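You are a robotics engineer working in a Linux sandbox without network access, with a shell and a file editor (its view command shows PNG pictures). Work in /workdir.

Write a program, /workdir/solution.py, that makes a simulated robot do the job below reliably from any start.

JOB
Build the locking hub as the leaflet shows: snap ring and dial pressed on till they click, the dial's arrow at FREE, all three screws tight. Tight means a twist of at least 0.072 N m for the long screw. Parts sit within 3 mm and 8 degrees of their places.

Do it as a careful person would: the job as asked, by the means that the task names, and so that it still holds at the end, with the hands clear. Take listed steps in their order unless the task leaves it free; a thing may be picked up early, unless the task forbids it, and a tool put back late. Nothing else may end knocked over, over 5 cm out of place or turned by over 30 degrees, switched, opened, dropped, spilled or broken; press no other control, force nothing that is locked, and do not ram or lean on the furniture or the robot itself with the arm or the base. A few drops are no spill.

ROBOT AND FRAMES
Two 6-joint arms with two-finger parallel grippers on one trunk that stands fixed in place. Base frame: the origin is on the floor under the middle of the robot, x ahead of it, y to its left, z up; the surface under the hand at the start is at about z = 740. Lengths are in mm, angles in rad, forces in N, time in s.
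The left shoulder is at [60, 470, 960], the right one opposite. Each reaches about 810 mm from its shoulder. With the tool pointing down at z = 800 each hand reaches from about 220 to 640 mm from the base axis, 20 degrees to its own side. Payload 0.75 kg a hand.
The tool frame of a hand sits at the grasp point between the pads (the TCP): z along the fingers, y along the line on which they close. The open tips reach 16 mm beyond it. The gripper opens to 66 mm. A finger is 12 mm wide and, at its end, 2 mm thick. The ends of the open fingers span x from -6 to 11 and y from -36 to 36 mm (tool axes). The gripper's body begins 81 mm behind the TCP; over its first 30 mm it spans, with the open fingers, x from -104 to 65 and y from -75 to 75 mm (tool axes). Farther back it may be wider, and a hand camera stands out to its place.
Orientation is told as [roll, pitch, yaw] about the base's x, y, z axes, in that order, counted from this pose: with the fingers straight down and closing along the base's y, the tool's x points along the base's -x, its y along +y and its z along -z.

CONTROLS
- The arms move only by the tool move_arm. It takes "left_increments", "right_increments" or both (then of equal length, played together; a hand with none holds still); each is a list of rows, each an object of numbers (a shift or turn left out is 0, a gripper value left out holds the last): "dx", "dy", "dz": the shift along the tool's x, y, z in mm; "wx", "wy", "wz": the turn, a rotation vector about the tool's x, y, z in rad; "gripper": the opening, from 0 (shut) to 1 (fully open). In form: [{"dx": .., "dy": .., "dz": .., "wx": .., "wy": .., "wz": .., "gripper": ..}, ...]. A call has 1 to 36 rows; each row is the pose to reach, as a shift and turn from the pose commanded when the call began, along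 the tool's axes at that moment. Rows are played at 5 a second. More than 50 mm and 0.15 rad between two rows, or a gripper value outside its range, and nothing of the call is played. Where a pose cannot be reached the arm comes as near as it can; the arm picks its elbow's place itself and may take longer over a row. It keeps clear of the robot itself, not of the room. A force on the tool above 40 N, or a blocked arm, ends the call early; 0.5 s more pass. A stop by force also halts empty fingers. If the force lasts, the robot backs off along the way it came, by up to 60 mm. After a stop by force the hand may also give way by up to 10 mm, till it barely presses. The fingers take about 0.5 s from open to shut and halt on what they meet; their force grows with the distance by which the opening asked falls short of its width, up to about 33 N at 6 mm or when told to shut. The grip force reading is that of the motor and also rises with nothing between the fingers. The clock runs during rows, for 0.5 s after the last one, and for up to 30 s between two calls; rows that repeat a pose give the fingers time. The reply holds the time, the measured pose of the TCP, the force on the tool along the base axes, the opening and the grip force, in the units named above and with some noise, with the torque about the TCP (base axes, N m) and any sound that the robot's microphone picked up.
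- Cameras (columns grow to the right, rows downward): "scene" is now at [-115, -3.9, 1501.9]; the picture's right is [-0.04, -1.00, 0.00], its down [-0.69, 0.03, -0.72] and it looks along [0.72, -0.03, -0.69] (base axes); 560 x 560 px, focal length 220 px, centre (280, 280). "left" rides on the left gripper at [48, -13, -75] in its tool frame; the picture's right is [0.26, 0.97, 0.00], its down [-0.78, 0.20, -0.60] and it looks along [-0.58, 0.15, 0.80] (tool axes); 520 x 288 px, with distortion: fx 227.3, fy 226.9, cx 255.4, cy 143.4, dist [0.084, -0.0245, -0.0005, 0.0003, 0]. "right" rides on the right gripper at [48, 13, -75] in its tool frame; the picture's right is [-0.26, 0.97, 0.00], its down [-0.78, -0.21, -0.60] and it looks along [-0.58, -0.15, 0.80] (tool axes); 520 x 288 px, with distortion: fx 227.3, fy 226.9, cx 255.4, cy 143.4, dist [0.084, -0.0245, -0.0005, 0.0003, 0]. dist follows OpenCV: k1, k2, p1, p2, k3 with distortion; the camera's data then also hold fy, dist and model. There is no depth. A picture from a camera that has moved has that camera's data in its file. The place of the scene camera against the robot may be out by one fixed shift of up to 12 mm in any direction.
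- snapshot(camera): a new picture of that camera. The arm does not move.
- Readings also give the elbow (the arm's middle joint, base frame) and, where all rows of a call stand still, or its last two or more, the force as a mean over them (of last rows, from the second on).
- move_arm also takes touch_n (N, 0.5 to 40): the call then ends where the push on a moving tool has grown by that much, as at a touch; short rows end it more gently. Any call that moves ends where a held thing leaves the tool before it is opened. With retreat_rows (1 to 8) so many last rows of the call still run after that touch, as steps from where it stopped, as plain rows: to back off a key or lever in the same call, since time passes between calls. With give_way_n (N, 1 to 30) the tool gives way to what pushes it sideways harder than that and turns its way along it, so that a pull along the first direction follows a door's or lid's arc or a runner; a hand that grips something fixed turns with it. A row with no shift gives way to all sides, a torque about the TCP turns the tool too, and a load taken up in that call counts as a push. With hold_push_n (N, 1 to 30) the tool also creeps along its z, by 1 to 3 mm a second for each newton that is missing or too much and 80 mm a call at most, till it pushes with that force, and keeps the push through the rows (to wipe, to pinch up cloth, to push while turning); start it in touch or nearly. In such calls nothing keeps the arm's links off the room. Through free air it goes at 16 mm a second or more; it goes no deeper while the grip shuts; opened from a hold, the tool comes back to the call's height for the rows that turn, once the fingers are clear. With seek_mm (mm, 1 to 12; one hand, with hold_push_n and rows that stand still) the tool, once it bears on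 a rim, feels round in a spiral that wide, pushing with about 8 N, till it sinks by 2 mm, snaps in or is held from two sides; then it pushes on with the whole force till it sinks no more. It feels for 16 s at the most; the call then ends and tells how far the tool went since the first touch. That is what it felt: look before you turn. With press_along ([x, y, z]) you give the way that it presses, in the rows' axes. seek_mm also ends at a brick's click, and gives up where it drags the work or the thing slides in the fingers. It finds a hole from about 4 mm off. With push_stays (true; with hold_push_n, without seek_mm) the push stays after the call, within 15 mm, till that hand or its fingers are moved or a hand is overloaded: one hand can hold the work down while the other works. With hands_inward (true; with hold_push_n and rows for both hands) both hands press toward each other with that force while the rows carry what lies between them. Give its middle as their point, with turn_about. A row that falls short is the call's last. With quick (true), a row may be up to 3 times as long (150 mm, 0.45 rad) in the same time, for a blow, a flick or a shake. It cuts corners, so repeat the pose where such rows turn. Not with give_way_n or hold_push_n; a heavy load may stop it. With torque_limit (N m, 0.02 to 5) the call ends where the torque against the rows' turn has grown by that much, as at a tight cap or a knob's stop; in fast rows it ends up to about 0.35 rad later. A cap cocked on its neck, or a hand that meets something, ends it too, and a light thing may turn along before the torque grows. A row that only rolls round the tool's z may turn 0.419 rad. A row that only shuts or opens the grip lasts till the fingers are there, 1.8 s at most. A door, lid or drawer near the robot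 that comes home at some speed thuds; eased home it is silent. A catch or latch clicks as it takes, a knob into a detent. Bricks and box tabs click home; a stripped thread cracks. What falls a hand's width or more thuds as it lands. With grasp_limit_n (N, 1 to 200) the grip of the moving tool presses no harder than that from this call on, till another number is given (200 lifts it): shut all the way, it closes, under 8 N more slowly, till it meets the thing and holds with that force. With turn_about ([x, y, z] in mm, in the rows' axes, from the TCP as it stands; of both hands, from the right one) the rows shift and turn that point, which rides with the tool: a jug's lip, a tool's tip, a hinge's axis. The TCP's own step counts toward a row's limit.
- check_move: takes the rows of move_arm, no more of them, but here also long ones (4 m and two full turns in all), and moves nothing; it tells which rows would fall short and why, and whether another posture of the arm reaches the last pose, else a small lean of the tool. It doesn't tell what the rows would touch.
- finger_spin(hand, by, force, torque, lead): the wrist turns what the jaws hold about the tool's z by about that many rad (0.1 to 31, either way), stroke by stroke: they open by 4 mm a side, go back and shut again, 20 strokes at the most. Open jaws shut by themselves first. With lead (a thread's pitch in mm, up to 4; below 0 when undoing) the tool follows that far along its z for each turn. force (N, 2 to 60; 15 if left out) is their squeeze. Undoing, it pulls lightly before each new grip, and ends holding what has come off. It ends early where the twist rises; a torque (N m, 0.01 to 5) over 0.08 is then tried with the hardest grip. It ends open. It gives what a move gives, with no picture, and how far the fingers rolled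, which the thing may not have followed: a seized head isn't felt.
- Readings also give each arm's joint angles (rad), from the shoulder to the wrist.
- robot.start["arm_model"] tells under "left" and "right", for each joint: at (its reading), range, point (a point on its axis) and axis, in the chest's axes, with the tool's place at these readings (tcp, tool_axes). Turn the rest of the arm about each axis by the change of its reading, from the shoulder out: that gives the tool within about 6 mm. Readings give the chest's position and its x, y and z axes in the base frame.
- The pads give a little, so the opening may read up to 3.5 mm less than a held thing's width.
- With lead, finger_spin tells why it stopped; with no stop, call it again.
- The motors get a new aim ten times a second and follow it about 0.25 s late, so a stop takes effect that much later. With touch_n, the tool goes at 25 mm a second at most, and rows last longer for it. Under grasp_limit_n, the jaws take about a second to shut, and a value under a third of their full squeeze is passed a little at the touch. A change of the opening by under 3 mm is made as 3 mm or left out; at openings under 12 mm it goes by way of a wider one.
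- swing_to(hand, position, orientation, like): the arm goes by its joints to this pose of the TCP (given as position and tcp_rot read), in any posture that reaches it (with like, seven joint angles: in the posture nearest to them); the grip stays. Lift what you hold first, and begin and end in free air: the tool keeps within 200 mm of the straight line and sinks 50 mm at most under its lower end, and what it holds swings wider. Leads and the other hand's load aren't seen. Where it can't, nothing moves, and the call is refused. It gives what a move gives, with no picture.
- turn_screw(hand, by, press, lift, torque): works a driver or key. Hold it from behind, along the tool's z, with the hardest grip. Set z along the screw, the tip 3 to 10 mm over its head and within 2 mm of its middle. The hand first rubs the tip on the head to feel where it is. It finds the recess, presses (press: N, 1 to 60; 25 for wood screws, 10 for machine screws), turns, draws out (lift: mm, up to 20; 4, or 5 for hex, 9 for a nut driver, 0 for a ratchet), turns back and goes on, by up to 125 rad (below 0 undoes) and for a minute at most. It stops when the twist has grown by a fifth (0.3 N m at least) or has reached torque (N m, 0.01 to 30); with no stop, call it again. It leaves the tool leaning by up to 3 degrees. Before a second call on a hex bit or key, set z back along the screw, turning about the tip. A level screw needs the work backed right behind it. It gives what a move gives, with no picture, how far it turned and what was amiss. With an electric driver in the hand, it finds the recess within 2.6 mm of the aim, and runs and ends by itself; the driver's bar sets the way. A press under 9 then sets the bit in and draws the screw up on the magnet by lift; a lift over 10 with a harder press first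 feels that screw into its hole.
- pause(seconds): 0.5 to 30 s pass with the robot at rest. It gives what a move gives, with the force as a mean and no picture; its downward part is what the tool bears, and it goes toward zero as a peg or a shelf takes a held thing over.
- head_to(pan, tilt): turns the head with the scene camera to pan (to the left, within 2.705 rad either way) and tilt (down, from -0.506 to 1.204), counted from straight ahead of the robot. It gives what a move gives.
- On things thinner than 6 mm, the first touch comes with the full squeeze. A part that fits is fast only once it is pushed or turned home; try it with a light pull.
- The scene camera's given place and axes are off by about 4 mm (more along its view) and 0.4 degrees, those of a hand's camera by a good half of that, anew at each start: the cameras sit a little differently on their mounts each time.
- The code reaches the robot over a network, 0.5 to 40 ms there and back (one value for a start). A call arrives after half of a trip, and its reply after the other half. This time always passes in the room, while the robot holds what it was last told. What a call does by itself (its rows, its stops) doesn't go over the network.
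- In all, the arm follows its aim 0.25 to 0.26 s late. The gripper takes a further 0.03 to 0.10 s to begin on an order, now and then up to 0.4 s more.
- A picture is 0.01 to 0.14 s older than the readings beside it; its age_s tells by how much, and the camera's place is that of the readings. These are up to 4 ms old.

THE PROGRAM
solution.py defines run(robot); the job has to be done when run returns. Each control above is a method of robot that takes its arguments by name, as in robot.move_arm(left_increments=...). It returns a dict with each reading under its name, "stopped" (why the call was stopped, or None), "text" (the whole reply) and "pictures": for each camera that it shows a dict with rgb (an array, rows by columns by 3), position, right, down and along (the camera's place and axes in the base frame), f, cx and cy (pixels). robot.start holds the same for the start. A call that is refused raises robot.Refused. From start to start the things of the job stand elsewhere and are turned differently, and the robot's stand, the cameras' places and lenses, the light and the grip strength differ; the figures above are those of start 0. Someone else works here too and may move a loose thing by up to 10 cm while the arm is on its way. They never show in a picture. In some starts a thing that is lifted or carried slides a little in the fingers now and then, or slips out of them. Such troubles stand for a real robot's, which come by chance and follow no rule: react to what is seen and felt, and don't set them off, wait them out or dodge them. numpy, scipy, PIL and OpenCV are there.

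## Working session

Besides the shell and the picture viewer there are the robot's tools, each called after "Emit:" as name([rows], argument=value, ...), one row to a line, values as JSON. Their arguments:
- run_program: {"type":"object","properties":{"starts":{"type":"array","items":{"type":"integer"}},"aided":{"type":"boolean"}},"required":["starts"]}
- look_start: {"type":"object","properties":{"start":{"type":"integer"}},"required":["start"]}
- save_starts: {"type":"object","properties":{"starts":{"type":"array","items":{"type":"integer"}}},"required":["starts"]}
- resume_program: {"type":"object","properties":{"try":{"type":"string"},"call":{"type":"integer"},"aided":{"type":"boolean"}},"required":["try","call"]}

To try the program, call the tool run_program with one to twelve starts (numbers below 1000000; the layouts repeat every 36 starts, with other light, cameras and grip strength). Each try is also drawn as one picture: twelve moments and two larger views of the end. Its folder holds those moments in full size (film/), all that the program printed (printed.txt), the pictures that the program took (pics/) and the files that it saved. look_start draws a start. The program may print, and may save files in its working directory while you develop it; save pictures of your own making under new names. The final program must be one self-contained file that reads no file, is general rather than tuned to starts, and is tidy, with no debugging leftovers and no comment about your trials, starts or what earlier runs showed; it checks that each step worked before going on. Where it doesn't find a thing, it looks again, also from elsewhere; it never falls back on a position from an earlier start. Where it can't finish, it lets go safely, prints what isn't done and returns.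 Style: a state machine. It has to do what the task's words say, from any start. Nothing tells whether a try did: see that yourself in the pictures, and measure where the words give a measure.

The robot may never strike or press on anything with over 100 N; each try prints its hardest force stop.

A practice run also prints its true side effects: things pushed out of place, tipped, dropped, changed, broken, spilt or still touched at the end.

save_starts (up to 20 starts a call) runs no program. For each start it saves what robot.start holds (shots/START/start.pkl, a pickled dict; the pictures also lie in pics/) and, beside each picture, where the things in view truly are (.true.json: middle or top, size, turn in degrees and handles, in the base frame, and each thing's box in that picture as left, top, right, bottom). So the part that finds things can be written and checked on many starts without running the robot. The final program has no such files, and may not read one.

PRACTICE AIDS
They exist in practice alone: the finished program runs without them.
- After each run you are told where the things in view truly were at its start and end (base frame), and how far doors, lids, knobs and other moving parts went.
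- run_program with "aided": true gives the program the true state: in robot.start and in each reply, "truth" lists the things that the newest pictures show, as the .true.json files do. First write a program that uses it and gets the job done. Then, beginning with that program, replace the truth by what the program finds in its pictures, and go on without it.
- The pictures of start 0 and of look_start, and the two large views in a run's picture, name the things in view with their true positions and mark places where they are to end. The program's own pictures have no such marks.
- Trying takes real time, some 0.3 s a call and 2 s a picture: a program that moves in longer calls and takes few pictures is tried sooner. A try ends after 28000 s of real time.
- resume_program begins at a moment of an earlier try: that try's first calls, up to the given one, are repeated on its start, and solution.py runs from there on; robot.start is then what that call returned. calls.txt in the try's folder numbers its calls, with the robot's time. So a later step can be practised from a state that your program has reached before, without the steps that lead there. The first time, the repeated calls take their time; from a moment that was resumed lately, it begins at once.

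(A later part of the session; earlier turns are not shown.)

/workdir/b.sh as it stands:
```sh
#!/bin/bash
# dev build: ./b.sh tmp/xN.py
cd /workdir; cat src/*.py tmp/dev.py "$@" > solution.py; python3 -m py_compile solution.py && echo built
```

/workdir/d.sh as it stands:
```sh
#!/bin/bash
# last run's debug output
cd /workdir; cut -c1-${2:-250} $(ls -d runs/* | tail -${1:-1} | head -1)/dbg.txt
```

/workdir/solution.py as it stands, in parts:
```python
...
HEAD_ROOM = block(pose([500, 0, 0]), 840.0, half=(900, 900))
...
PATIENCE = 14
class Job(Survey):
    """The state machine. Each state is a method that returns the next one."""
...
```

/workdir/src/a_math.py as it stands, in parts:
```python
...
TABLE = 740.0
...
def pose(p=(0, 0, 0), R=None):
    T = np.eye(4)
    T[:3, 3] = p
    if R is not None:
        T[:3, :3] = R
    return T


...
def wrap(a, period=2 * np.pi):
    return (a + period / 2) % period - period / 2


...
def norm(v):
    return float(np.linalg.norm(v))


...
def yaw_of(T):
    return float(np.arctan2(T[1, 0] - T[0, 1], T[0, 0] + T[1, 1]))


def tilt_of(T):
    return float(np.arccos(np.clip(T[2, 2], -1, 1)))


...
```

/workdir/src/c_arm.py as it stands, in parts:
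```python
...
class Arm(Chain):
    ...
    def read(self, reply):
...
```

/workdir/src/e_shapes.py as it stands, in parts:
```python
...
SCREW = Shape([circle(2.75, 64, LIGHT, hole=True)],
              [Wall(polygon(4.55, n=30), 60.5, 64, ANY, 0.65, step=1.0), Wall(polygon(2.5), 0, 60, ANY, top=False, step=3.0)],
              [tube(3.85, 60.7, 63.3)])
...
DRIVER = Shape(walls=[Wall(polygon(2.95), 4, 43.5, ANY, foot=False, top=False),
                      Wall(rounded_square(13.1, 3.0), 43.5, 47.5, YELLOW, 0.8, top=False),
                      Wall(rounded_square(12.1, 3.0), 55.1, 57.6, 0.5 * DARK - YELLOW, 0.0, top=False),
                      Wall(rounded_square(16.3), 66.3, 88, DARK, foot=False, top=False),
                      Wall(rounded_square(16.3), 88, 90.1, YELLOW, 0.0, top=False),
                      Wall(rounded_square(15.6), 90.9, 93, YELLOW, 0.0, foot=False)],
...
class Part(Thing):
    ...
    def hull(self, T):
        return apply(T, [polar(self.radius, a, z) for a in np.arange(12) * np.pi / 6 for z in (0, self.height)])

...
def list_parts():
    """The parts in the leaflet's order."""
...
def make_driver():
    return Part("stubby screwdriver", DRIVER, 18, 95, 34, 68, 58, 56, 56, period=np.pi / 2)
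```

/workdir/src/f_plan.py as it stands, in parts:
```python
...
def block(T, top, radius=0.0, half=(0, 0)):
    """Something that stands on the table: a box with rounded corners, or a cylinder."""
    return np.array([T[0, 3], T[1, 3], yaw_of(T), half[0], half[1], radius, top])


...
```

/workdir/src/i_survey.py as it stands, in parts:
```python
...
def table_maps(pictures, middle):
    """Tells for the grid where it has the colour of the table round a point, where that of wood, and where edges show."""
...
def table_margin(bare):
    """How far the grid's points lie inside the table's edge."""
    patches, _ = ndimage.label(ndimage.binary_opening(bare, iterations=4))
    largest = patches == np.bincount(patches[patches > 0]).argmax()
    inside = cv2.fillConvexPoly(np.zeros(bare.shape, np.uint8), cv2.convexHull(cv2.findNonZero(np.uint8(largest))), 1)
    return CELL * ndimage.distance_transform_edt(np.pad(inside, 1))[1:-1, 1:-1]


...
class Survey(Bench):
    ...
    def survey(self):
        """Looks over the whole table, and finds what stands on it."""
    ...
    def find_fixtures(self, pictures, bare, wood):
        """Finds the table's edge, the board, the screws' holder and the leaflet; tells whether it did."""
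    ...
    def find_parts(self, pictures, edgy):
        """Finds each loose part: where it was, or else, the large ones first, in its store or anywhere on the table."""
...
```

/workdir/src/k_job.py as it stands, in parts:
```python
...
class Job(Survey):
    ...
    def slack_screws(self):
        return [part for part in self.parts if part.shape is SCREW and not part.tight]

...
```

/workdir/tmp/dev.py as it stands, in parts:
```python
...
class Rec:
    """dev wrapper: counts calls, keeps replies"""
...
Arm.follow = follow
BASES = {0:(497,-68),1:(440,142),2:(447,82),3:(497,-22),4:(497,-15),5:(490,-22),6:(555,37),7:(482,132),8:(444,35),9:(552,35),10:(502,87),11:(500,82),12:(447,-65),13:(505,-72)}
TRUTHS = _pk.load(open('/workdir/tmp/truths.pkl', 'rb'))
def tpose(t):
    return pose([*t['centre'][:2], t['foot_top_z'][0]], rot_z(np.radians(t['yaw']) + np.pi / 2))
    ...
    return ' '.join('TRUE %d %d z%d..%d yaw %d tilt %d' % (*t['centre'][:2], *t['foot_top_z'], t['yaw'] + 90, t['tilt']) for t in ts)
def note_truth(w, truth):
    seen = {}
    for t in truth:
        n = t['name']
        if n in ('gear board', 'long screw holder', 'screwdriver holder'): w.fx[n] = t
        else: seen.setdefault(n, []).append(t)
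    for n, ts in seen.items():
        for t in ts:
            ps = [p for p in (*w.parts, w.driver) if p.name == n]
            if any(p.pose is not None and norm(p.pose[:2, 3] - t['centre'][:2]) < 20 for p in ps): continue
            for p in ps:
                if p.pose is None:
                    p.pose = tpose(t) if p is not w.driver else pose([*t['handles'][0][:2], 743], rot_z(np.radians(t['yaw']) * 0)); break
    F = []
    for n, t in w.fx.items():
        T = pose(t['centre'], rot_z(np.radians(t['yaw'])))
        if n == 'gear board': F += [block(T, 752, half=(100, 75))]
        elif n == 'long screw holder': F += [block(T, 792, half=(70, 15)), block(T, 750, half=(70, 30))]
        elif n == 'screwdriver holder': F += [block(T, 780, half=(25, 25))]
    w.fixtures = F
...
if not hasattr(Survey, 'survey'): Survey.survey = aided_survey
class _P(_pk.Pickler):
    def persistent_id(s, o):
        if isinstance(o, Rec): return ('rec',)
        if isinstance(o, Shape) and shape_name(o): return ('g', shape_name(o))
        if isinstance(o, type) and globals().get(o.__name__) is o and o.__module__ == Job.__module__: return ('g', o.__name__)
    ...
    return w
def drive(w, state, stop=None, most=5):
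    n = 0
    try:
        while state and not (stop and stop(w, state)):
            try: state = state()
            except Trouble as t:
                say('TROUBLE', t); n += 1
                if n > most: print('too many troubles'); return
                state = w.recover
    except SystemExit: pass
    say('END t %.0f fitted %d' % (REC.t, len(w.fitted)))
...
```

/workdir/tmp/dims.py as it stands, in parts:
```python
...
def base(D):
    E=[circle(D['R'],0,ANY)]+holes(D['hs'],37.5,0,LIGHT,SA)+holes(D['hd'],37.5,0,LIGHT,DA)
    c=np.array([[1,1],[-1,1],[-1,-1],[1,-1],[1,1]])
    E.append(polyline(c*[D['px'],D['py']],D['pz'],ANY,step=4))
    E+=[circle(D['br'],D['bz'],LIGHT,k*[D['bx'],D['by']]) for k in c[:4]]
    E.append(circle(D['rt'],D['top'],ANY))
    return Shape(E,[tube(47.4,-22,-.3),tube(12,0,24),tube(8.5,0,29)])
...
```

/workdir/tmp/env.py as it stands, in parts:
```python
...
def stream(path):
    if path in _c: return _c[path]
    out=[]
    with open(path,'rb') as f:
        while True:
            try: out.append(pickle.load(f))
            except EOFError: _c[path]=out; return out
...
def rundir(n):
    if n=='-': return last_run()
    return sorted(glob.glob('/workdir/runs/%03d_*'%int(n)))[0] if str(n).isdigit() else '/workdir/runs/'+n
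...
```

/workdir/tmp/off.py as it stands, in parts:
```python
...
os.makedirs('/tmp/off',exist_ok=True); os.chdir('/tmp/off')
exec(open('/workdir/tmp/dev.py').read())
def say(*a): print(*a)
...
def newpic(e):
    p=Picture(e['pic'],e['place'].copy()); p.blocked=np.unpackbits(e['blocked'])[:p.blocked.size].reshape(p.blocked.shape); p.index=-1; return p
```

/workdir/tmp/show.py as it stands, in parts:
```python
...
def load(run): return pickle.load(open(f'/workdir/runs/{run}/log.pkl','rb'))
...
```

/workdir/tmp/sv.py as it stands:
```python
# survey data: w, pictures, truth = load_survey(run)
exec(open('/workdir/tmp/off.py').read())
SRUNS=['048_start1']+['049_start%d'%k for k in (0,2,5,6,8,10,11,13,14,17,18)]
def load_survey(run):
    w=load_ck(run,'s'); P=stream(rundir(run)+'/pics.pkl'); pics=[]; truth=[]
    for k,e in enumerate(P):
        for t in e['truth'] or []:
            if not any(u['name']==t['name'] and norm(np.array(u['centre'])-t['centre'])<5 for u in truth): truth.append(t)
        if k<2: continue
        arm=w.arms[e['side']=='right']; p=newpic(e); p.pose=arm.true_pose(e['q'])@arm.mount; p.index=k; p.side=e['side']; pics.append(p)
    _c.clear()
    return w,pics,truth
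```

```bash
cd /workdir && python3 - <<'EOF'
s=open('tmp/dev.py').read()
a=s.index("BASES = {"); b=s.index("def tpose")
s=s[:a]+s[b:]
a=s.index("def note_truth"); b=s.index("class _P(")
s=s[:a]+s[b:]
a=s.index("def drive(")
s=s[:a]+'''def drive(w, state, stop=None, most=12, limit=9000):
    import traceback
    n = 0
    while state and not (stop and stop(w, state)):
        try: state = state()
        except (Trouble, REC.Refused, np.linalg.LinAlgError) as t:
            say('TROUBLE', type(t).__name__, t, 'in', state.__name__, 'setbacks', w.setbacks, 't', round(REC.t)); n += 1; w.setbacks += 1
            if not isinstance(t, Trouble): say(traceback.format_exc()[-900:])
            state = w.recover if w.setbacks < PATIENCE + 8 else None
            if n > most: print('too many troubles'); break
        except Exception:
            say('CRASH', traceback.format_exc()[-1500:]); print('crash'); break
        if _time.time() - _t0 > limit: print('out of time'); break
    say('END t %.0f real %.0f fitted %d tight %d troubles %d' % (REC.t, _time.time() - _t0, len(w.fitted), 3 - len(w.slack_screws()), n))
    print('fitted %d troubles %d' % (len(w.fitted), n))
'''
open('tmp/dev.py','w').write(s)
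EOF
cat tmp/off.py; cat > tmp/x23.py <<'EOF'
def run(robot):
    w = Job(Rec(robot))
    prepare = w.prepare
    def stop(w, state):
        if len(w.fitted) == 10 and any(p.shape is SCREW for p in w.parts):
            w.parts = [p for p in w.parts if p.shape is not SCREW]
        return False
    drive(w, w.prepare, stop, most=10, limit=3300)
EOF
./b.sh tmp/x23.py
cat > tmp/t3.py <<'EOF'
exec(open('/workdir/tmp/sv.py').read())
def say(*a): pass
for r in [SRUNS[int(k)] for k in sys.argv[1].split(',')]:
    old,pics,truth=load_survey(r); t0=time.time()
    w=Job.__new__(Job); w.arms=old.arms; w.base=old.base; w.sightings=old.sightings
    w.parts, w.driver, w.fitted = list_parts(), make_driver(), []
    w.floors, w.holders, w.tall = [], {}, [HEAD_ROOM]; w.setbacks, w.chance = 0, np.random.default_rng(0); w.stores={}
    w.part=w.move=w.attempt=None; w.post=np.zeros(3)
    bare,wood,edgy=table_maps(pics,w.base.pose[:3,3]); t1=time.time()
    def say(*a): out.append(a[0])
    out=[r]
    print(w.find_fixtures(pics,bare,wood))
    T={t['name']:t for t in truth}
    for n,S,per in zip(('gear board','long screw holder','hub leaflet'),w.found,(2*np.pi,np.pi,np.pi)):
        out+=[np.round(S[:3,3]-tpose(T[n])[:3,3]),round(np.degrees(wrap(yaw_of(S)-np.radians(T[n]['yaw']+90),per)))]
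    print(*out)
    OFF=w.found[0][:2,3]-tpose(T['gear board'])[:2,3]
    w.find_parts(pics,edgy)
    for p in (*w.parts,w.driver):
        ts=[t for t in truth if t['name']==p.name]
        def err(T):
            c=p.hull(T).mean(0); t=min(ts,key=lambda t:norm(c-t['centre'])); return c-t['centre'],t
        s=''
        if p.pose is not None:
            e,t=err(p.pose); e[:2]-=OFF; s='err %s tilt %d/%d'%(np.round(e),np.degrees(tilt_of(p.pose)),t['tilt'])
            if p.period: s+=' yaw %d'%np.degrees(wrap(yaw_of(p.pose)-np.radians(t['yaw']+90),p.period))
        bad=p.pose is None or norm(e)>11
        if bad or len(sys.argv)>2 or p.score<0.53 or (p is not w.driver and max(t['tilt'],np.degrees(tilt_of(p.pose)))>3): print('  ','BAD' if bad else '',p.name,'%.2f'%p.score,s)
    print('  t %.1f %.1f'%(t1-t0,time.time()-t1),flush=True)
    if w.driver.pose is not None: w.holders[DRIVER] = block(w.driver.pose, TABLE + 40, 36)
    with open(rundir(r)+'/ck_found.pkl','wb') as f: _P(f).dump((0,w))
EOF
export OMP_NUM_THREADS=1 OPENBLAS_NUM_THREADS=1
(nohup python3 tmp/t3.py 0,1,2,3,4,5 > tmp/o1.txt 2>&1 &) ; (nohup python3 tmp/t3.py 6,7,8,9,10,11 > tmp/o2.txt 2>&1 &); sleep 100; cat tmp/o1.txt tmp/o2.txt
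```

```text
# offline access to a checkpoint: w=load_ck(run,tag)
import os,sys
exec(open('/workdir/tmp/env.py').read())
os.makedirs('/tmp/off',exist_ok=True); os.chdir('/tmp/off')
exec(open('/workdir/tmp/dev.py').read())
def say(*a): print(*a)
def note(*a): pass
def note_pose(*a): pass
class _Fake: start={}; Refused=Exception
def load_ck(run,tag): return restore(_Fake(),rundir(run)+'/ck_%s.pkl'%tag)
def newpic(e):
    p=Picture(e['pic'],e['place'].copy()); p.blocked=np.unpackbits(e['blocked'])[:p.blocked.size].reshape(p.blocked.shape); p.index=-1; return p
built
True
048_start1 fixtures 0.95 0.77 [ 1.  2. -0.] 0 [2. 1. 2.] 0 [5. 2. 0.] 0
    dowel pin 0.93 err [-1. -0. -0.] tilt 89/90
    drive gear 0.88 err [-2. -1.  1.] tilt 25/24 yaw -1
  t 1.1 49.5
True
049_start10 fixtures 0.56 0.85 [10.  1.  1.] 1 [9. 6. 0.] 0 [12. -9.  0.] 1
    drive gear 0.58 err [-8.  4.  4.] tilt 35/32 yaw 25
    return spring 0.82 err [-4.  3.  3.] tilt 21/20
  t 1.5 52.3
```

Emit:
run_program(starts=[0], aided=true)

```text
start 0: the program ran to its end; ended at 820 s after 692 calls; force stops 5, the hardest at 48 N; side effects: none; picture: runs/050_start0/film.png
truly, at the start (base frame, mm): dowel pin middle [429.0, 261.0, 765.0], turned 70.0 degrees; bronze thrust washer middle [386.0, 173.0, 766.0], turned -90.0 degrees; drive gear middle [331.0, 19.0, 750.0], turned -38.0 degrees; return spring middle [363.0, 305.0, 753.0], turned -169.0 degrees; hub body middle [412.0, -252.0, 757.0], turned -100.0 degrees; clutch ring middle [359.0, -393.0, 747.0], turned 104.0 degrees; nylon cam middle [481.0, -543.0, 753.0], turned -22.0 degrees; hub cover middle [598.0, -135.0, 750.0], turned -37.0 degrees; snap ring middle [381.0, 103.0, 767.0], turned -90.0 degrees; long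 screw middle [627.0, 186.0, 784.0], turned -76.0 degrees; long screw middle [637.0, 148.0, 784.0], turned -76.0 degrees; long screw middle [647.0, 109.0, 784.0], turned -76.0 degrees; hub dial middle [506.0, -432.0, 752.0], turned -170.0 degrees; gear board middle [421.0, 163.0, 753.0], turned -90.0 degrees; long screw holder middle [637.0, 148.0, 766.0], turned -76.0 degrees
truly, at the end (base frame, mm): dowel pin middle [522.0, -39.0, 772.0], turned 103.0 degrees; bronze thrust washer middle [386.0, 173.0, 766.0], turned -90.0 degrees; drive gear middle [331.0, 19.0, 750.0], turned -38.0 degrees; return spring middle [363.0, 305.0, 753.0], turned -169.0 degrees; hub body middle [412.0, -252.0, 757.0], turned -100.0 degrees; clutch ring middle [359.0, -393.0, 747.0], turned 104.0 degrees; nylon cam middle [481.0, -543.0, 753.0], turned -22.0 degrees; hub cover middle [598.0, -135.0, 750.0], turned -37.0 degrees; snap ring middle [381.0, 103.0, 767.0], turned -90.0 degrees; long screw middle [627.0, 186.0, 784.0], turned -76.0 degrees; long screw middle [637.0, 148.0, 784.0], turned -76.0 degrees; long screw middle [647.0, 109.0, 784.0], turned -76.0 degrees; hub dial middle [506.0, -432.0, 752.0], turned -170.0 degrees; gear board middle [421.0, 163.0, 753.0], turned -90.0 degrees; long screw holder middle [637.0, 148.0, 766.0], turned -76.0 degrees; screwdriver holder middle [602.0, -360.0, 760.0], turned -56.0 degrees
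too many troubles
fitted 1 troubles 11
```

```bash
cd /workdir; ./d.sh 1 220 | head -190; cat tmp/o1.txt tmp/o2.txt
```

```text
mount left 0.99
mount right 0.98
base pic 2 score 0.91 [509.13 -66.03 772.37   0.83  -3.13  -0.62]
  hub left pic 3 score 0.86 [-11.4    1.54  -5.21   1.74  -2.16   0.2 ]
  calibrated 1 rms 5.65 [-0.4  -0.27 -0.36  0.15 -0.61  0.16  0.6  -0.09  0.41] [-0.  0.  0.  0. -0.  0. -0.  0.  0.] [503.27 -65.11]
  hub left pic 4 score 0.88 [-1.24  2.25 -5.68  2.07 -1.94  1.14]
  calibrated 2 rms 0.55 [-1.01 -0.16 -0.03  5.23 -0.18 -1.26  0.98  0.45  3.23] [ 0. -0. -0.  0. -0.  0. -0. -0. -0.] [493.56 -69.56]
  hub left pic 5 score 0.89 [ 0.1  -0.02  0.02 -0.16 -0.31 -0.  ]
  calibrated 3 rms 0.52 [-0.47  0.1  -0.14  5.33 -0.2  -1.47  0.39  0.27  4.51] [ 0. -0. -0.  0. -0. -0. -0.  0.  0.] [489.76 -72.23]
  hub left pic 6 score 0.90 [ 1.26 -0.41 -0.93 -0.31 -0.26 -0.03]
  calibrated 4 rms 0.80 [-0.2   0.24  0.28  5.28 -0.65 -1.61  0.17  0.1   6.79] [-0. -0. -0. -0.  0.  0.  0.  0. -0.] [488.09 -73.24]
  hub right pic 7 score 0.89 [ 9.58  7.71 -3.9  -1.72 -1.66  1.99]
  calibrated 5 rms 1.73 [-1.42  0.23  0.28  5.18 -0.66 -1.08  0.78  0.61  6.8 ] [-0.38 -0.46 -0.2   1.19  0.91  0.62 -1.39 -1.14  1.08] [495.73 -67.09]
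  hub right pic 8 score 0.83 [-0.16  0.78  1.61 -1.01 -1.03  0.15]
  calibrated 6 rms 0.70 [-1.53  0.24  0.28  5.28 -0.65 -1.59  0.22  1.9   6.8 ] [-1.32 -0.25 -0.08  3.82  0.29 -0.11 -0.18 -2.05  2.59] [495.33 -65.7 ]
  hub right pic 9 score 0.84 [ 0.02  0.28  0.34 -0.05  0.15  0.05]
  calibrated 7 rms 0.67 [-1.69  0.24  0.28  5.27 -0.65 -1.58  0.16  1.51  6.8 ] [-1.44 -0.12 -0.08  3.74  0.05 -0.36 -0.24 -1.54  3.11] [496.17 -65.36]
  hub right pic 10 score 0.77 [ 0.9   0.98 -1.74  0.13 -0.57 -0.01]
  calibrated 8 rms 0.72 [-1.59  0.24  0.28  5.27 -0.65 -1.59  0.17  1.83  6.8 ] [-1.37  0.37  0.86  3.83 -1.27 -0.22 -0.11 -1.81  8.62] [495.59 -65.52]
fixtures 0.14 0.12 [ 440.97 -415.67  740.05  -69.91] [ 761.32 -177.91  740.04   92.17] [ 857.   -205.    740.      3.44]
TROUBLE Trouble the board and the screws' holder are not found in prepare setbacks 0 t 110
mount left 0.97
mount right 1.0
base pic 37 score 0.91 [500.19 -66.45 769.23  -0.5   -0.6    0.5 ]
  hub left pic 38 score 0.86 [-5.03  1.12  0.27 -0.06 -0.14 -0.32]
  calibrated 1 rms 0.06 [-1.18 -0.11 -0.05  4.92  0.24 -0.06  0.67  0.84  4.01] [-0.64  0.17  0.4   1.83 -0.59 -0.1  -0.05 -0.84  4.27] [494.4  -66.29]
  hub left pic 39 score 0.87 [ 0.2  -0.17 -0.42  0.52  0.41  0.04]
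  calibrated 2 rms 0.44 [-0.69 -0.55 -0.12  5.5   0.39 -2.12  0.47  0.48  0.78] [-0.  0.  0. -0.  0. -0. -0.  0. -0.] [489.82 -71.03]
  hub left pic 40 score 0.89 [ 0.05  0.14 -0.01 -0.03 -0.05  0.13]
  calibrated 3 rms 0.38 [-0.31 -0.49  0.08  5.52  0.16 -2.21  0.25  0.19  1.74] [-0. -0. -0. -0.  0. -0. -0. -0.  0.] [487.41 -72.88]
  hub left pic 41 score 0.89 [ 0.71 -0.82 -1.82 -0.16 -0.25 -0.02]
  calibrated 4 rms 0.83 [-0.13 -0.01  0.18  5.52 -0.32 -2.11  0.09  0.11  5.05] [-0. -0. -0.  0.  0. -0.  0.  0.  0.] [486.53 -73.91]
  hub right pic 42 score 0.87 [10.74  8.36 -3.74 -1.9  -1.24  2.33]
  calibrated 5 rms 1.14 [-1.62 -0.02  0.2   5.53 -0.3  -2.26  0.48  2.16  5.1 ] [-1.04 -0.41 -0.15  3.28  0.1   0.03 -1.25 -2.93  0.64] [494.81 -65.42]
  hub right pic 43 score 0.83 [ 0.26  0.13 -0.16 -0.02 -0.36  0.42]
  calibrated 6 rms 0.73 [-1.82 -0.01  0.18  5.51 -0.32 -2.08  0.25  1.57  5.07] [-1.41 -0.49  0.06  3.81  0.09 -0.05 -0.35 -1.59  1.29] [495.82 -65.15]
  hub right pic 44 score 0.80 [ 0.13  0.14 -0.27 -0.34 -0.26  0.  ]
  calibrated 7 rms 0.73 [-1.83 -0.01  0.18  5.51 -0.32 -2.08  0.18  1.31  5.07] [-1.54 -0.67  0.42  3.97 -0.05 -0.24 -0.18 -1.29  1.47] [495.81 -65.36]
  hub right pic 45 score 0.78 [ 0.71 -0.39 -2.52  0.12 -0.79 -0.21]
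  calibrated 8 rms 0.94 [-1.87 -0.01  0.18  5.51 -0.32 -2.08  0.33  1.55  5.07] [-1.4   0.33  0.09  3.8  -0.57 -0.13 -0.36 -1.6   6.15] [496.18 -64.94]
fixtures 0.92 0.76 [423.26 161.99 741.34  -0.11] [642.9  146.52 739.51  14.36] [854.   -43.   740.    -1.15]
 sought hub body 0.80 (array([ 414., -252.,  741.]), 1) TRUE 412 -252 z740..774 yaw -10 tilt 0
 sought hub cover 0.81 (array([ 601., -134.,  738.]), 0) TRUE 598 -135 z740..760 yaw 53 tilt 0
 sought clutch ring 0.73 (array([ 360., -392.,  742.]), 0) TRUE 359 -393 z740..754 yaw 194 tilt 0
 sought nylon cam 0.76 (array([ 482., -543.,  744.]), 0) TRUE 481 -543 z740..766 yaw 68 tilt 0
 sought hub dial 0.71 (array([ 508., -433.,  741.]), 1) TRUE 506 -432 z740..765 yaw -80 tilt 0
 sought return spring 0.91 (array([363., 304., 744.]), 0) TRUE 363 305 z740..766 yaw -79 tilt 0
 sought bronze thrust washer 0.84 (array([387., 173., 766.]), 0) TRUE 386 173 z764..768 yaw 0 tilt 0
 sought drive gear 0.81 (array([330.,  19., 746.]), 0) TRUE 331 19 z740..760 yaw 52 tilt 0
 sought stubby screwdriver 0.60 (array([ 607., -358.,  746.]), 1) TRUE 605 -362 z745..843 yaw 27 tilt 84
 sought snap ring 0.77 (array([381., 103., 767.]), 0) TRUE 381 103 z764..770 yaw 0 tilt 0
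 sought long screw 0.79 (array([651., 108., 753.]), 0) TRUE 647 109 z752..816 yaw 14 tilt 0
 sought long screw 0.78 (array([641., 147., 753.]), 0) TRUE 637 148 z752..816 yaw 14 tilt 0
 sought long screw 0.68 (array([631., 186., 753.]), 0) TRUE 627 186 z752..816 yaw 14 tilt 0
 sought dowel pin 0.96 (array([430., 261., 754.]), 0) TRUE 466 19 z740..766 yaw -59 tilt 0
 sought dowel pin 0.89 (array([496., -71., 769.]), 0) TRUE 466 19 z740..766 yaw -59 tilt 0
  hub left pic 70 score 0.84 [ 0.26  0.74  0.74 -0.1   0.02  0.05]
  calibrated 9 rms 0.98 [-1.53  0.   -0.1   5.33 -0.04 -1.69  1.52  2.57  4.15] [-1.4   0.33  0.09  3.8  -0.57 -0.13 -0.36 -1.6   6.15] [496.18 -64.94]
  hub left pic 71 score 0.80 [-0.33  0.54  0.98 -0.1   0.1  -0.2 ]
  calibrated 10 rms 1.05 [-1.54  0.    0.03  5.27 -0.18 -1.62  1.49  2.34  4.34] [-1.4   0.33  0.09  3.8  -0.57 -0.13 -0.36 -1.6   6.15] [496.18 -64.94]
  hub left pic 72 score 0.83 [-0.25 -0.15  0.71 -0.18 -0.32 -0.08]
  calibrated 11 rms 1.06 [-1.69  0.15 -0.05  5.35 -0.15 -1.79  0.95  1.77  4.96] [-1.4   0.33  0.09  3.8  -0.57 -0.13 -0.36 -1.6   6.15] [496.18 -64.94]
  hub right pic 73 score 0.68 [-0.31 -0.61  0.76 -0.08 -0.59 -0.13]
  calibrated 12 rms 1.12 [-1.69  0.15 -0.05  5.35 -0.15 -1.79  0.95  1.77  4.96] [-0.92  0.48 -0.05  3.7  -0.45  0.36  1.41 -3.13  6.46] [496.18 -64.94]
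  hub right pic 74 score 0.71 [-0.34 -0.46 -0.06 -0.27 -1.25 -0.03]
  calibrated 13 rms 1.30 [-1.69  0.15 -0.05  5.35 -0.15 -1.79  0.95  1.77  4.96] [-0.87  0.53  0.    3.73 -0.48  0.43  1.87 -3.09  6.82] [496.18 -64.94]
  hub right pic 75 score 0.69 [-0.3  -0.75  0.24  0.07 -0.11  0.14]
  calibrated 14 rms 1.30 [-1.69  0.15 -0.05  5.35 -0.15 -1.79  0.95  1.77  4.96] [-0.7   0.52  0.07  3.73 -0.45  0.65  2.8  -3.44  6.98] [496.18 -64.94]
== c0 call 251 t 296 real 416
PLAN dowel pin left worth 2.11 at [430. 261. 752.] tilt 0.00 lean 0.66 heading -95 turn 40 None False t 296
  first pic 76 score 0.74 [ 3.3 -4.6 -2.   0.  -0.  -0. ] TRUE 429 261 z752..778 yaw 160 tilt 0
  second pic 77 score [0.7  0.64] [-2.5  4.2  4.2  0.  -0.1  0.7] [430.53 260.47 754.19]
   approach 0 [ 0.11 -0.26  0.16]
  miss [ 0.25 -0.38  0.05]
  width 6.5 force 33.1
  hand pics [78] part [0.78] hub [] w 6.5 slid [-0.1  0.8  0.2  1.9  0.1 -0. ]
== h0 call 265 t 314 real 442
  hub right pic 79 score 0.72 [ 0.96  0.25 -2.3  -0.04 -0.31  0.27]
  calibrated 15 rms 1.43 [-1.69  0.15 -0.05  5.35 -0.15 -1.79  0.95  1.77  4.96] [-0.63  0.58 -0.15  3.67 -0.25  0.76  2.79 -3.76  6.93] [496.18 -64.94]
  hand pics [80, 81] part [0.69 0.64] hub [0.75 0.73] w 6.5 slid [ 0.3  0.6 -0.1  0.  -0.2 -0. ]
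    off [ 1.1  1.  11.   0.4 -0.7 -0. ] cams [ 0.6 -0.7 -0.8  0.2 -0.1 -0. ] [ 0.   0.3  0.1 -0.   0.   0. ] TRUE 521 -37 z780..806 yaw 195 tilt 2
   approach 2 [-0.55 -0.31  0.29]
    stroke [ 0.89 -0.52 -2.05]
    push 0 [ 2.27 -0.57 -3.16] F [5. 0. 4.] w 6.5 
  hand pics [82, 83] part [0.73 0.47] hub [0.72 0.7 ] w 6.5 slid [-0.2  0.7  0.7  1.1  0.4 -0. ]
    off [-0.6 -0.6 -2.5  0.5  0.7  0.3] cams [-0.2  0.4 -0.  -0.  -0.1  0.1] [-0.  -0.1 -0.  -0.   0.   0. ] TRUE 522 -39 z767..793 yaw 195 tilt 0
    push 0 [ 2.66 -0.68 -3.71] F [1. 0. 8.] w 6.5 
    push 3 [ 2.01 -0.75 -4.16] F [2. 0. 5.] w 6.5 
    push 6 [ 1.87 -0.72 -4.18] F [-2. -1.  7.] w 6.5 
    push 9 [ 1.74 -0.71 -4.74] F [ 2. -0.  8.] w 6.5 
    push 12 [ 1.51 -0.64 -5.69] F [ 8. -0. 12.] w 6.5 
    push 9 [ 1.53 -0.56 -6.97] F [-3. -1. 12.] w 6.5 
== i0 call 286 t 339 real 489
  inspect pics [84, 85] part [0.74 0.77] hub [0.76 0.73] off [ 0.  -0.5  2.6 -0.7 -0.1  0. ] TRUE 522 -39 z762..789 yaw 194 tilt 4
== n0 call 293 t 346 real 498
  JUDGE not seated [ 0.  -0.5  2.6 -0.7 -0.1  0. ]
   approach 0 [0.44 0.41 0.88]
    poke 8 [1.05 0.08 0.97] F [-13.  -1.  13.] 
    poke 12 [1.1  0.22 0.83] F [-5.  0. 20.] 
    poke 17 [1.09 0.09 0.8 ] F [-4.  1. 23.] 
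    poke 21 [-0.06 -0.44 -2.07] F [-7. -0. 24.] 
    poke 26 [ 0.2  -0.32 -2.06] F [-6. -0. 32.] 
  [304] STOPPED: stopped in row 2 (left hand): the force on the tool passed its limit at 44 N (the readings are from after the stop); the commanded pose is now the mea
    poke 30 [-0.58  2.01 -1.96] F [-4. -0.  1.] stopped in row 2 (left hand): the force on the tool passed its limit at 44 N (th
  inspect pics [86, 87] part [0.68 0.79] hub [0.78 0.73] off [-0.3 -0.4 -0.5  1.1  0.4  0. ] TRUE 522 -39 z759..785 yaw 193 tilt 4
== n0 call 310 t 364 real 524
== c1 call 310 t 364 real 524
PLAN dowel pin right worth 2.28 at [496. -71. 770.] tilt 0.00 lean 0.20 heading 90 turn 270 None False t 364
  first pic 88 score 0.84 [ 6.7  2.3 -0.1 -0.1 -0.1 -0. ] TRUE 522 -39 z759..785 yaw 193 tilt 4
  second pic 89 score [0.81 0.88] [-0.6 -0.7  0.5 -0.1 -0.2 -0. ] [501.79 -69.   770.34]
  [324] STOPPED: stopped in row 1 (right hand): the force on the tool passed its limit at 42 N (the readings are from after the stop); the commanded pose is now the me
TROUBLE Trouble the hand met something on its way down in pick setbacks 0 t 387
PLAN dowel pin right worth 2.00 at [502. -69. 770.] tilt 0.00 lean 0.48 heading -30 turn 100 None False t 393
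  first pic 90 score 0.84 [ 0.6  1.9  0.1 -0.3 -0.2 -0. ] TRUE 522 -39 z759..785 yaw 193 tilt 4
  second pic 91 score [0.87 0.  ] [ 0.  -0.1 -0.  -0.2 -0.1 -0. ] [502.44 -67.12 770.07]
TROUBLE Trouble the two views of the dowel pin do not agree in close_in setbacks 1 t 403
PLAN dowel pin right worth 2.35 at [502. -67. 770.] tilt 0.01 lean 0.28 heading -10 turn 60 None False t 409
  first pic 92 score 0.97 [-0.1 -0.   0.4 -0.   0.3 -0. ] TRUE 522 -39 z759..785 yaw 193 tilt 4
  second pic 93 score [0.97 0.  ] [-0.  -0.1  0.2 -0.   0.1 -0. ] [502.3  -67.16 770.61]
TROUBLE Trouble the two views of the dowel pin do not agree in close_in setbacks 2 t 416
fixtures 0.90 0.77 [423.87 161.91 741.37  -0.05] [642.72 147.09 739.45  14.56] [854.   -43.   740.    -1.15]
 expected dowel pin 0.90
 expected bronze thrust washer 0.88
 expected drive gear 0.81
 expected snap ring 0.76
 expected return spring 0.91
 expected hub body 0.80
 expected clutch ring 0.65
 expected nylon cam 0.74
 expected hub cover 0.81
 expected long screw 0.83
 expected long screw 0.77
 expected long screw 0.71
 expected hub dial 0.69
 expected stubby screwdriver 0.74
PLAN dowel pin right worth 2.50 at [497. -71. 770.] tilt 0.00 lean 0.42 heading 90 turn 350 None False t 495
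  first pic 118 score 0.74 [-8.   3.5 -0.2  0.  -0.   0. ] TRUE 522 -39 z759..785 yaw 193 tilt 4
  second pic 119 score [0.76 0.65] [ 1.1 -2.1 -0.8  0.  -0.1  0. ] [490.42 -69.79 769.05]
   approach 5 [ 0.43 -3.31  1.18]
  miss [ 3.39 -2.14  8.85]
  width 16.0 force 33.2
TROUBLE Trouble the fingers missed the dowel pin in pick setbacks 3 t 528
PLAN dowel pin right worth 2.61 at [490. -70. 770.] tilt 0.00 lean 0.28 heading 40 turn 310 None False t 534
  first pic 120 score 0.89 [ 5.7 -2.1 -0.2  0.  -0.  -0. ] TRUE 522 -39 z759..785 yaw 193 tilt 4
  second pic 121 score [0.85 0.62] [-1.   0.1  0.6  0.  -0.  -0. ] [495.08 -71.81 770.47]
  [458] STOPPED: stopped in row 8 (right hand): the force on the tool passed its limit at 48 N (the readings are from after the stop); the commanded pose is now the me
TROUBLE Trouble the hand met something on its way down in pick setbacks 4 t 550
PLAN dowel pin right worth 2.66 at [495. -72. 770.] tilt 0.00 lean 0.20 heading 90 turn 310 None False t 556
  first pic 122 score 0.69 [-4.3 14.6 -0.2 -0.  -0.2 -0. ] TRUE 522 -39 z759..785 yaw 193 tilt 4
  second pic 123 score [0.79 0.63] [ 0.1 -1.8 -0.4 -0.  -0.1  0.1] [490.96 -58.97 769.42]
   approach 5 [ 0.05 -3.42  2.34]
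  miss [ 3.06 -2.02 10.12]
  width 16.0 force 32.8
TROUBLE Trouble the fingers missed the dowel pin in pick setbacks 5 t 578
PLAN dowel pin right worth 1.92 at [491. -59. 770.] tilt 0.01 lean 0.35 heading 120 turn 290 None False t 585
  first pic 124 score 0.84 [-0.2 -1.5  0.1 -0.   0.  -0. ] TRUE 522 -39 z759..785 yaw 193 tilt 4
  second pic 125 score [0.84 0.68] [-0.5 -0.6  2.8 -0.  -0.1 -0.3] [490.24 -61.05 772.88]
   approach 1 [-0.49  0.06  1.07]
  miss [0.29 0.4  7.02]
  [494] STOPPED: stopped in row 1 (right hand): the force on the tool passed its limit at 40 N (the readings are from after the stop); the commanded pose is now the me
  width 14.8 force 33.1
TROUBLE Trouble the fingers missed the dowel pin in pick setbacks 6 t 599
fixtures 0.94 0.78 [423.82 162.11 741.1    0.07] [642.71 147.82 739.45  14.5 ] [854.   -43.   740.    -1.15]
 expected dowel pin 0.89
 expected bronze thrust washer 0.84
 expected drive gear 0.89
 expected snap ring 0.76
 expected return spring 0.91
 expected hub body 0.80
 expected clutch ring 0.67
 expected nylon cam 0.63
 expected hub cover 0.81
 expected long screw 0.76
 expected long screw 0.67
 expected long screw 0.73
 expected hub dial 0.71
 expected stubby screwdriver 0.73
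PLAN dowel pin right worth 1.68 at [491. -60. 770.] tilt 0.01 lean 0.20 heading -40 turn 40 None False t 678
  first pic 150 score 0.91 [11.2 -1.8 -0.6  0.  -0.   0. ] TRUE 522 -39 z759..785 yaw 193 tilt 4
  second pic 151 score [0.9  0.84] [ 0.   0.1 -0.1 -0.   0.  -0. ] [501.84 -61.26 769.52]
  [588] STOPPED: stopped in row 8 (right hand): the force on the tool passed its limit at 40 N (the readings are from after the stop); the commanded pose is now the me
TROUBLE Trouble the hand met something on its way down in pick setbacks 7 t 701
PLAN dowel pin right worth 2.17 at [502. -61. 770.] tilt 0.01 lean 0.20 heading 30 turn 20 None False t 707
  first pic 152 score 0.03 [-17.5 -16.1   0.    0.   -0.    0. ] TRUE 522 -39 z759..785 yaw 193 tilt 4
TROUBLE Trouble the dowel pin is not where it was in close_in setbacks 8 t 710
fixtures 0.94 0.08 [423.75 161.85 741.34  -0.11] [ 552.7  -441.05  739.98   85.37] [ 854.   -202.    740.      5.73]
 expected bronze thrust washer 0.81
 expected drive gear 0.85
 expected snap ring 0.75
 expected return spring 0.93
True
048_start1 fixtures 0.95 0.77 [ 1.  2. -0.] 0 [2. 1. 2.] 0 [5. 2. 0.] 0
    dowel pin 0.93 err [-1. -0. -0.] tilt 89/90
    drive gear 0.88 err [-2. -1.  1.] tilt 25/24 yaw -1
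  t 1.1 49.5
True
049_start0 fixtures 0.98 0.77 [ 3. -1.  2.] 0 [ 4.  2. -0.] 1 [6. 3. 0.] 0
    return spring 0.70 err [-2.  1.  3.] tilt 7/0
  t 1.2 50.7
True
049_start2 fixtures 0.94 0.76 [ 3.  5. -0.] 1 [2. 4. 1.] 0 [  9. -13.   0.] -1
   BAD dowel pin 0.77 err [ 77. -34.  -2.] tilt 0/0
  t 1.0 58.8
True
049_start5 fixtures 0.91 0.84 [1. 4. 1.] 1 [4. 7. 0.] 0 [ 7. 15.  0.] 2
   BAD dowel pin 0.83 err [ 115. -172.   18.] tilt 0/0
  t 0.9 43.7
True
049_start6 fixtures 0.95 0.82 [ 2. -2.  2.] 0 [ 1. -1.  2.] 0 [ 10. -29.   0.] -1
   BAD dowel pin 0.81 err [ 121. -101.   29.] tilt 0/0
    return spring 0.65 err [-3.  0. -2.] tilt 18/12
  t 1.1 57.6
True
049_start8 fixtures 0.89 0.73 [1. 1. 3.] 0 [-0.  1.  4.] 0 [ 6. -5.  0.] -1
   BAD dowel pin 0.51 err [-112. -542.   -0.] tilt 0/0
    drive gear 0.65 err [ 0.  0. -1.] tilt 16/16 yaw -1
  t 1.3 73.9
True
049_start10 fixtures 0.56 0.85 [10.  1.  1.] 1 [9. 6. 0.] 0 [12. -9.  0.] 1
    drive gear 0.58 err [-8.  4.  4.] tilt 35/32 yaw 25
    return spring 0.82 err [-4.  3.  3.] tilt 21/20
  t 1.5 52.3
True
049_start11 fixtures 0.88 0.92 [-1. -3.  1.] 0 [ 1.  0. -1.] 0 [  0. -32.   0.] 0
    drive gear 0.69 err [-3. -0.  2.] tilt 14/15 yaw -1
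    long screw 0.53 err [-7. -3. -1.] tilt 0/0
    long screw 0.50 err [-7.  1. -0.] tilt 0/0
  t 1.1 47.0
True
049_start13 fixtures 0.93 0.75 [1. 1. 2.] 0 [-0.  2.  1.] 0 [6. 5. 0.] 0
   BAD drive gear 0.62 err [ 164. -746.   -6.] tilt 0/28 yaw -1
  t 0.9 60.1
True
049_start14 fixtures 0.86 0.83 [-2.  0.  2.] 1 [0. 2. 0.] 0 [ 2. 12.  0.] 1
    drive gear 0.70 err [-1.  0.  2.] tilt 26/26 yaw -1
   BAD return spring 0.30 
  t 1.1 43.4
True
049_start17 fixtures 0.98 0.73 [ 1. -2.  2.] 0 [ 5.  2. -0.] 0 [5. 4. 0.] 1
  t 1.1 52.0
True
049_start18 fixtures 0.91 0.75 [3. 5. 3.] 0 [5. 7. 0.] 0 [9. 9. 0.] -1
    return spring 0.78 err [-1.  1.  3.] tilt 11/11
    long screw 0.50 err [ 5.  4. -0.] tilt 0/0
  t 1.2 53.5
```

```bash
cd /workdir
cat tmp/show.py | head -40; cat > tmp/t4.py <<'EOF'
exec(open('/workdir/tmp/off.py').read())
P=stream(rundir(50)+'/pics.pkl')
def pics_of(a):
    out=[]
    for k in range(a,a+24):
        p=newpic(P[k]); p.side=P[k]['side']; p.index=k; out.append(p)
    return out
ims=[]
for a in (11,46,153):
    pics=pics_of(a)
    bare,wood,edgy=table_maps(pics,np.array([496,-65,770.]))
    m=table_margin(bare)
    im=np.dstack([wood*255,bare*160,(m>0)*120]).astype('u1')[::-1,::-1]
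    ims.append(im)
cv2.imwrite('/workdir/tmp/v.png',np.vstack(ims)[...,::-1])
pics=pics_of(11)
cv2.imwrite('/workdir/tmp/v2.png',np.vstack([np.hstack([cv2.resize(p.rgb.astype('u1'),None,fx=.6,fy=.6) for p in pics[k:k+4]]) for k in range(0,24,4)])[...,::-1])
EOF
python3 tmp/t4.py
```

```text
import pickle,sys,cv2,numpy as np
def load(run): return pickle.load(open(f'/workdir/runs/{run}/log.pkl','rb'))
def grid(ims,cols,out='/workdir/tmp/v.png'):
    h=max(i.shape[0] for i in ims); w=max(i.shape[1] for i in ims)
    ims=[np.pad(i,((0,h-i.shape[0]),(0,w-i.shape[1]),(0,0))) for i in ims]
    while len(ims)%cols: ims.append(np.zeros_like(ims[0]))
    cv2.imwrite(out,np.vstack([np.hstack(ims[k:k+cols]) for k in range(0,len(ims),cols)])[...,::-1])
def up(im,f,label=None,gamma=1.0):
    im=cv2.resize(np.ascontiguousarray(im),None,fx=f,fy=f,interpolation=cv2.INTER_CUBIC)
    if gamma!=1: im=(255*(im/255.)**gamma).astype('u1')
    if label is not None: cv2.putText(im,str(label),(4,16),0,0.55,(255,255,0),1,cv2.LINE_AA)
    return im
if __name__=='__main__':
    L=[e for e in load(sys.argv[1]) if e['kind']=='pic']
    tags=sys.argv[2].split(',')
    ims=[up(e['pic']['rgb'][::-1,::-1][70:288,110:410],2.1,f"{i} {e['tag']}",0.75) for i,e in enumerate(L) if e['tag'] in tags]
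    grid(ims,3)
```

View /workdir/tmp/v.png

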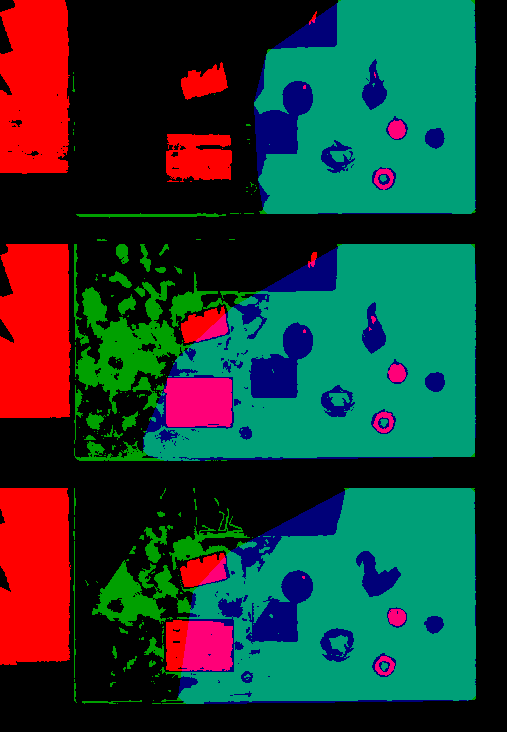

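View /workdir/tmp/v2.png

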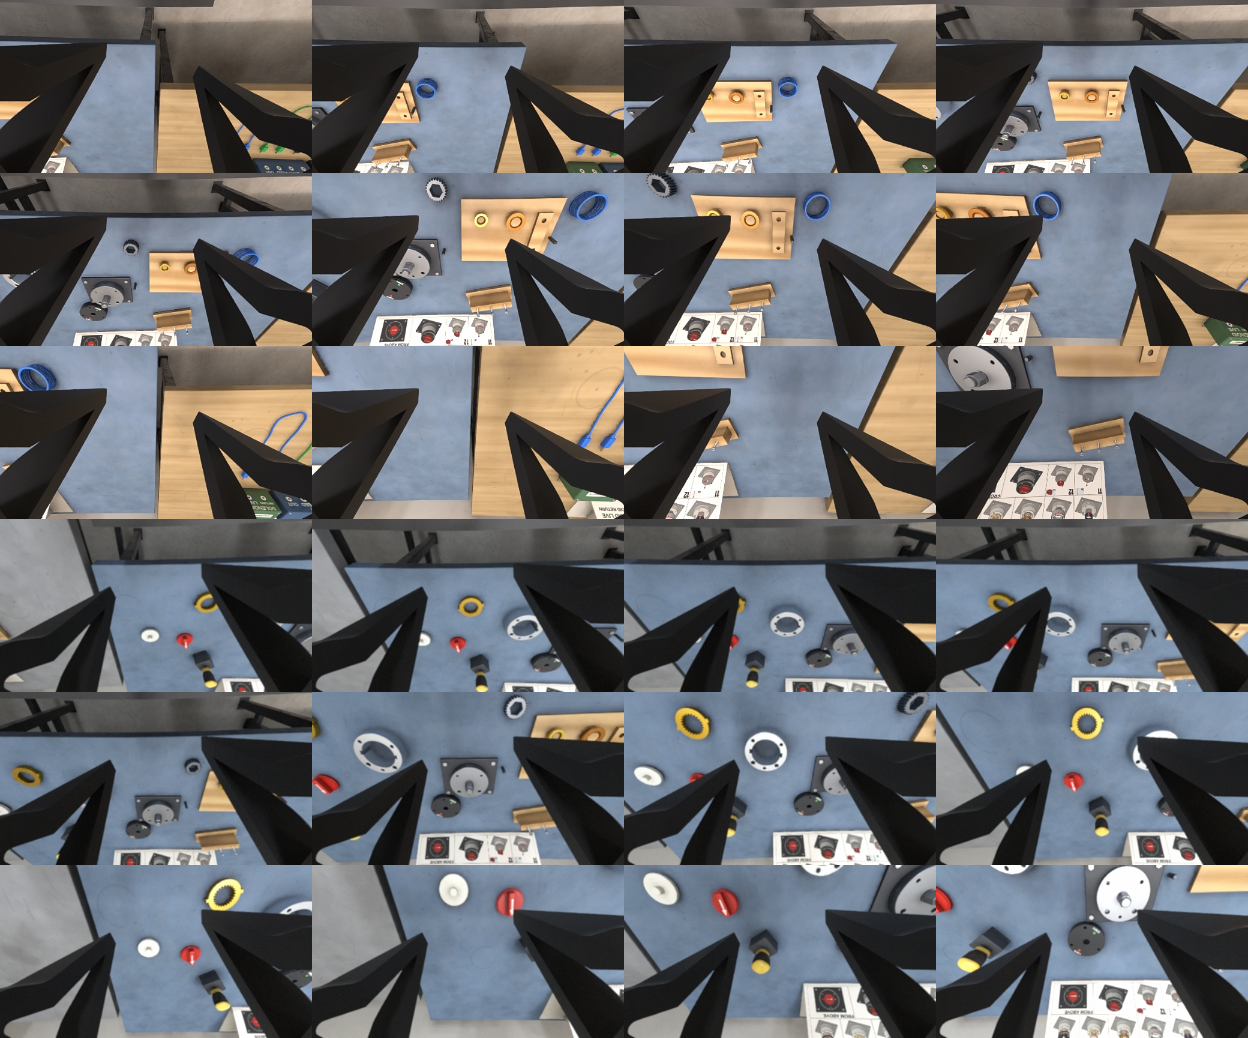

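```bash
cd /workdir && ls shots; python3 - <<'EOF'
import pickle,cv2,numpy as np,glob
ims=[]
for k in range(20):
    try: s=pickle.load(open(f'/workdir/shots/{k}/start.pkl','rb'))
    except Exception as e: print(k,e); continue
    im=s['pictures']['scene']['rgb'][170:400,100:460].copy()
    im=cv2.resize(im,None,fx=.85,fy=.85); cv2.putText(im,str(k),(4,16),0,0.55,(255,255,0),1); ims.append(im)
cv2.imwrite('/workdir/tmp/v.png',np.vstack([np.hstack(ims[k:k+4]) for k in range(0,len(ims),4)])[...,::-1])
EOF
```

```text
0
1
10
11
12
13
14
15
16
17
18
19
2
3
36
37
38
39
4
40
41
42
43
44
45
46
47
48
49
5
50
51
52
53
54
55
6
7
8
9
```

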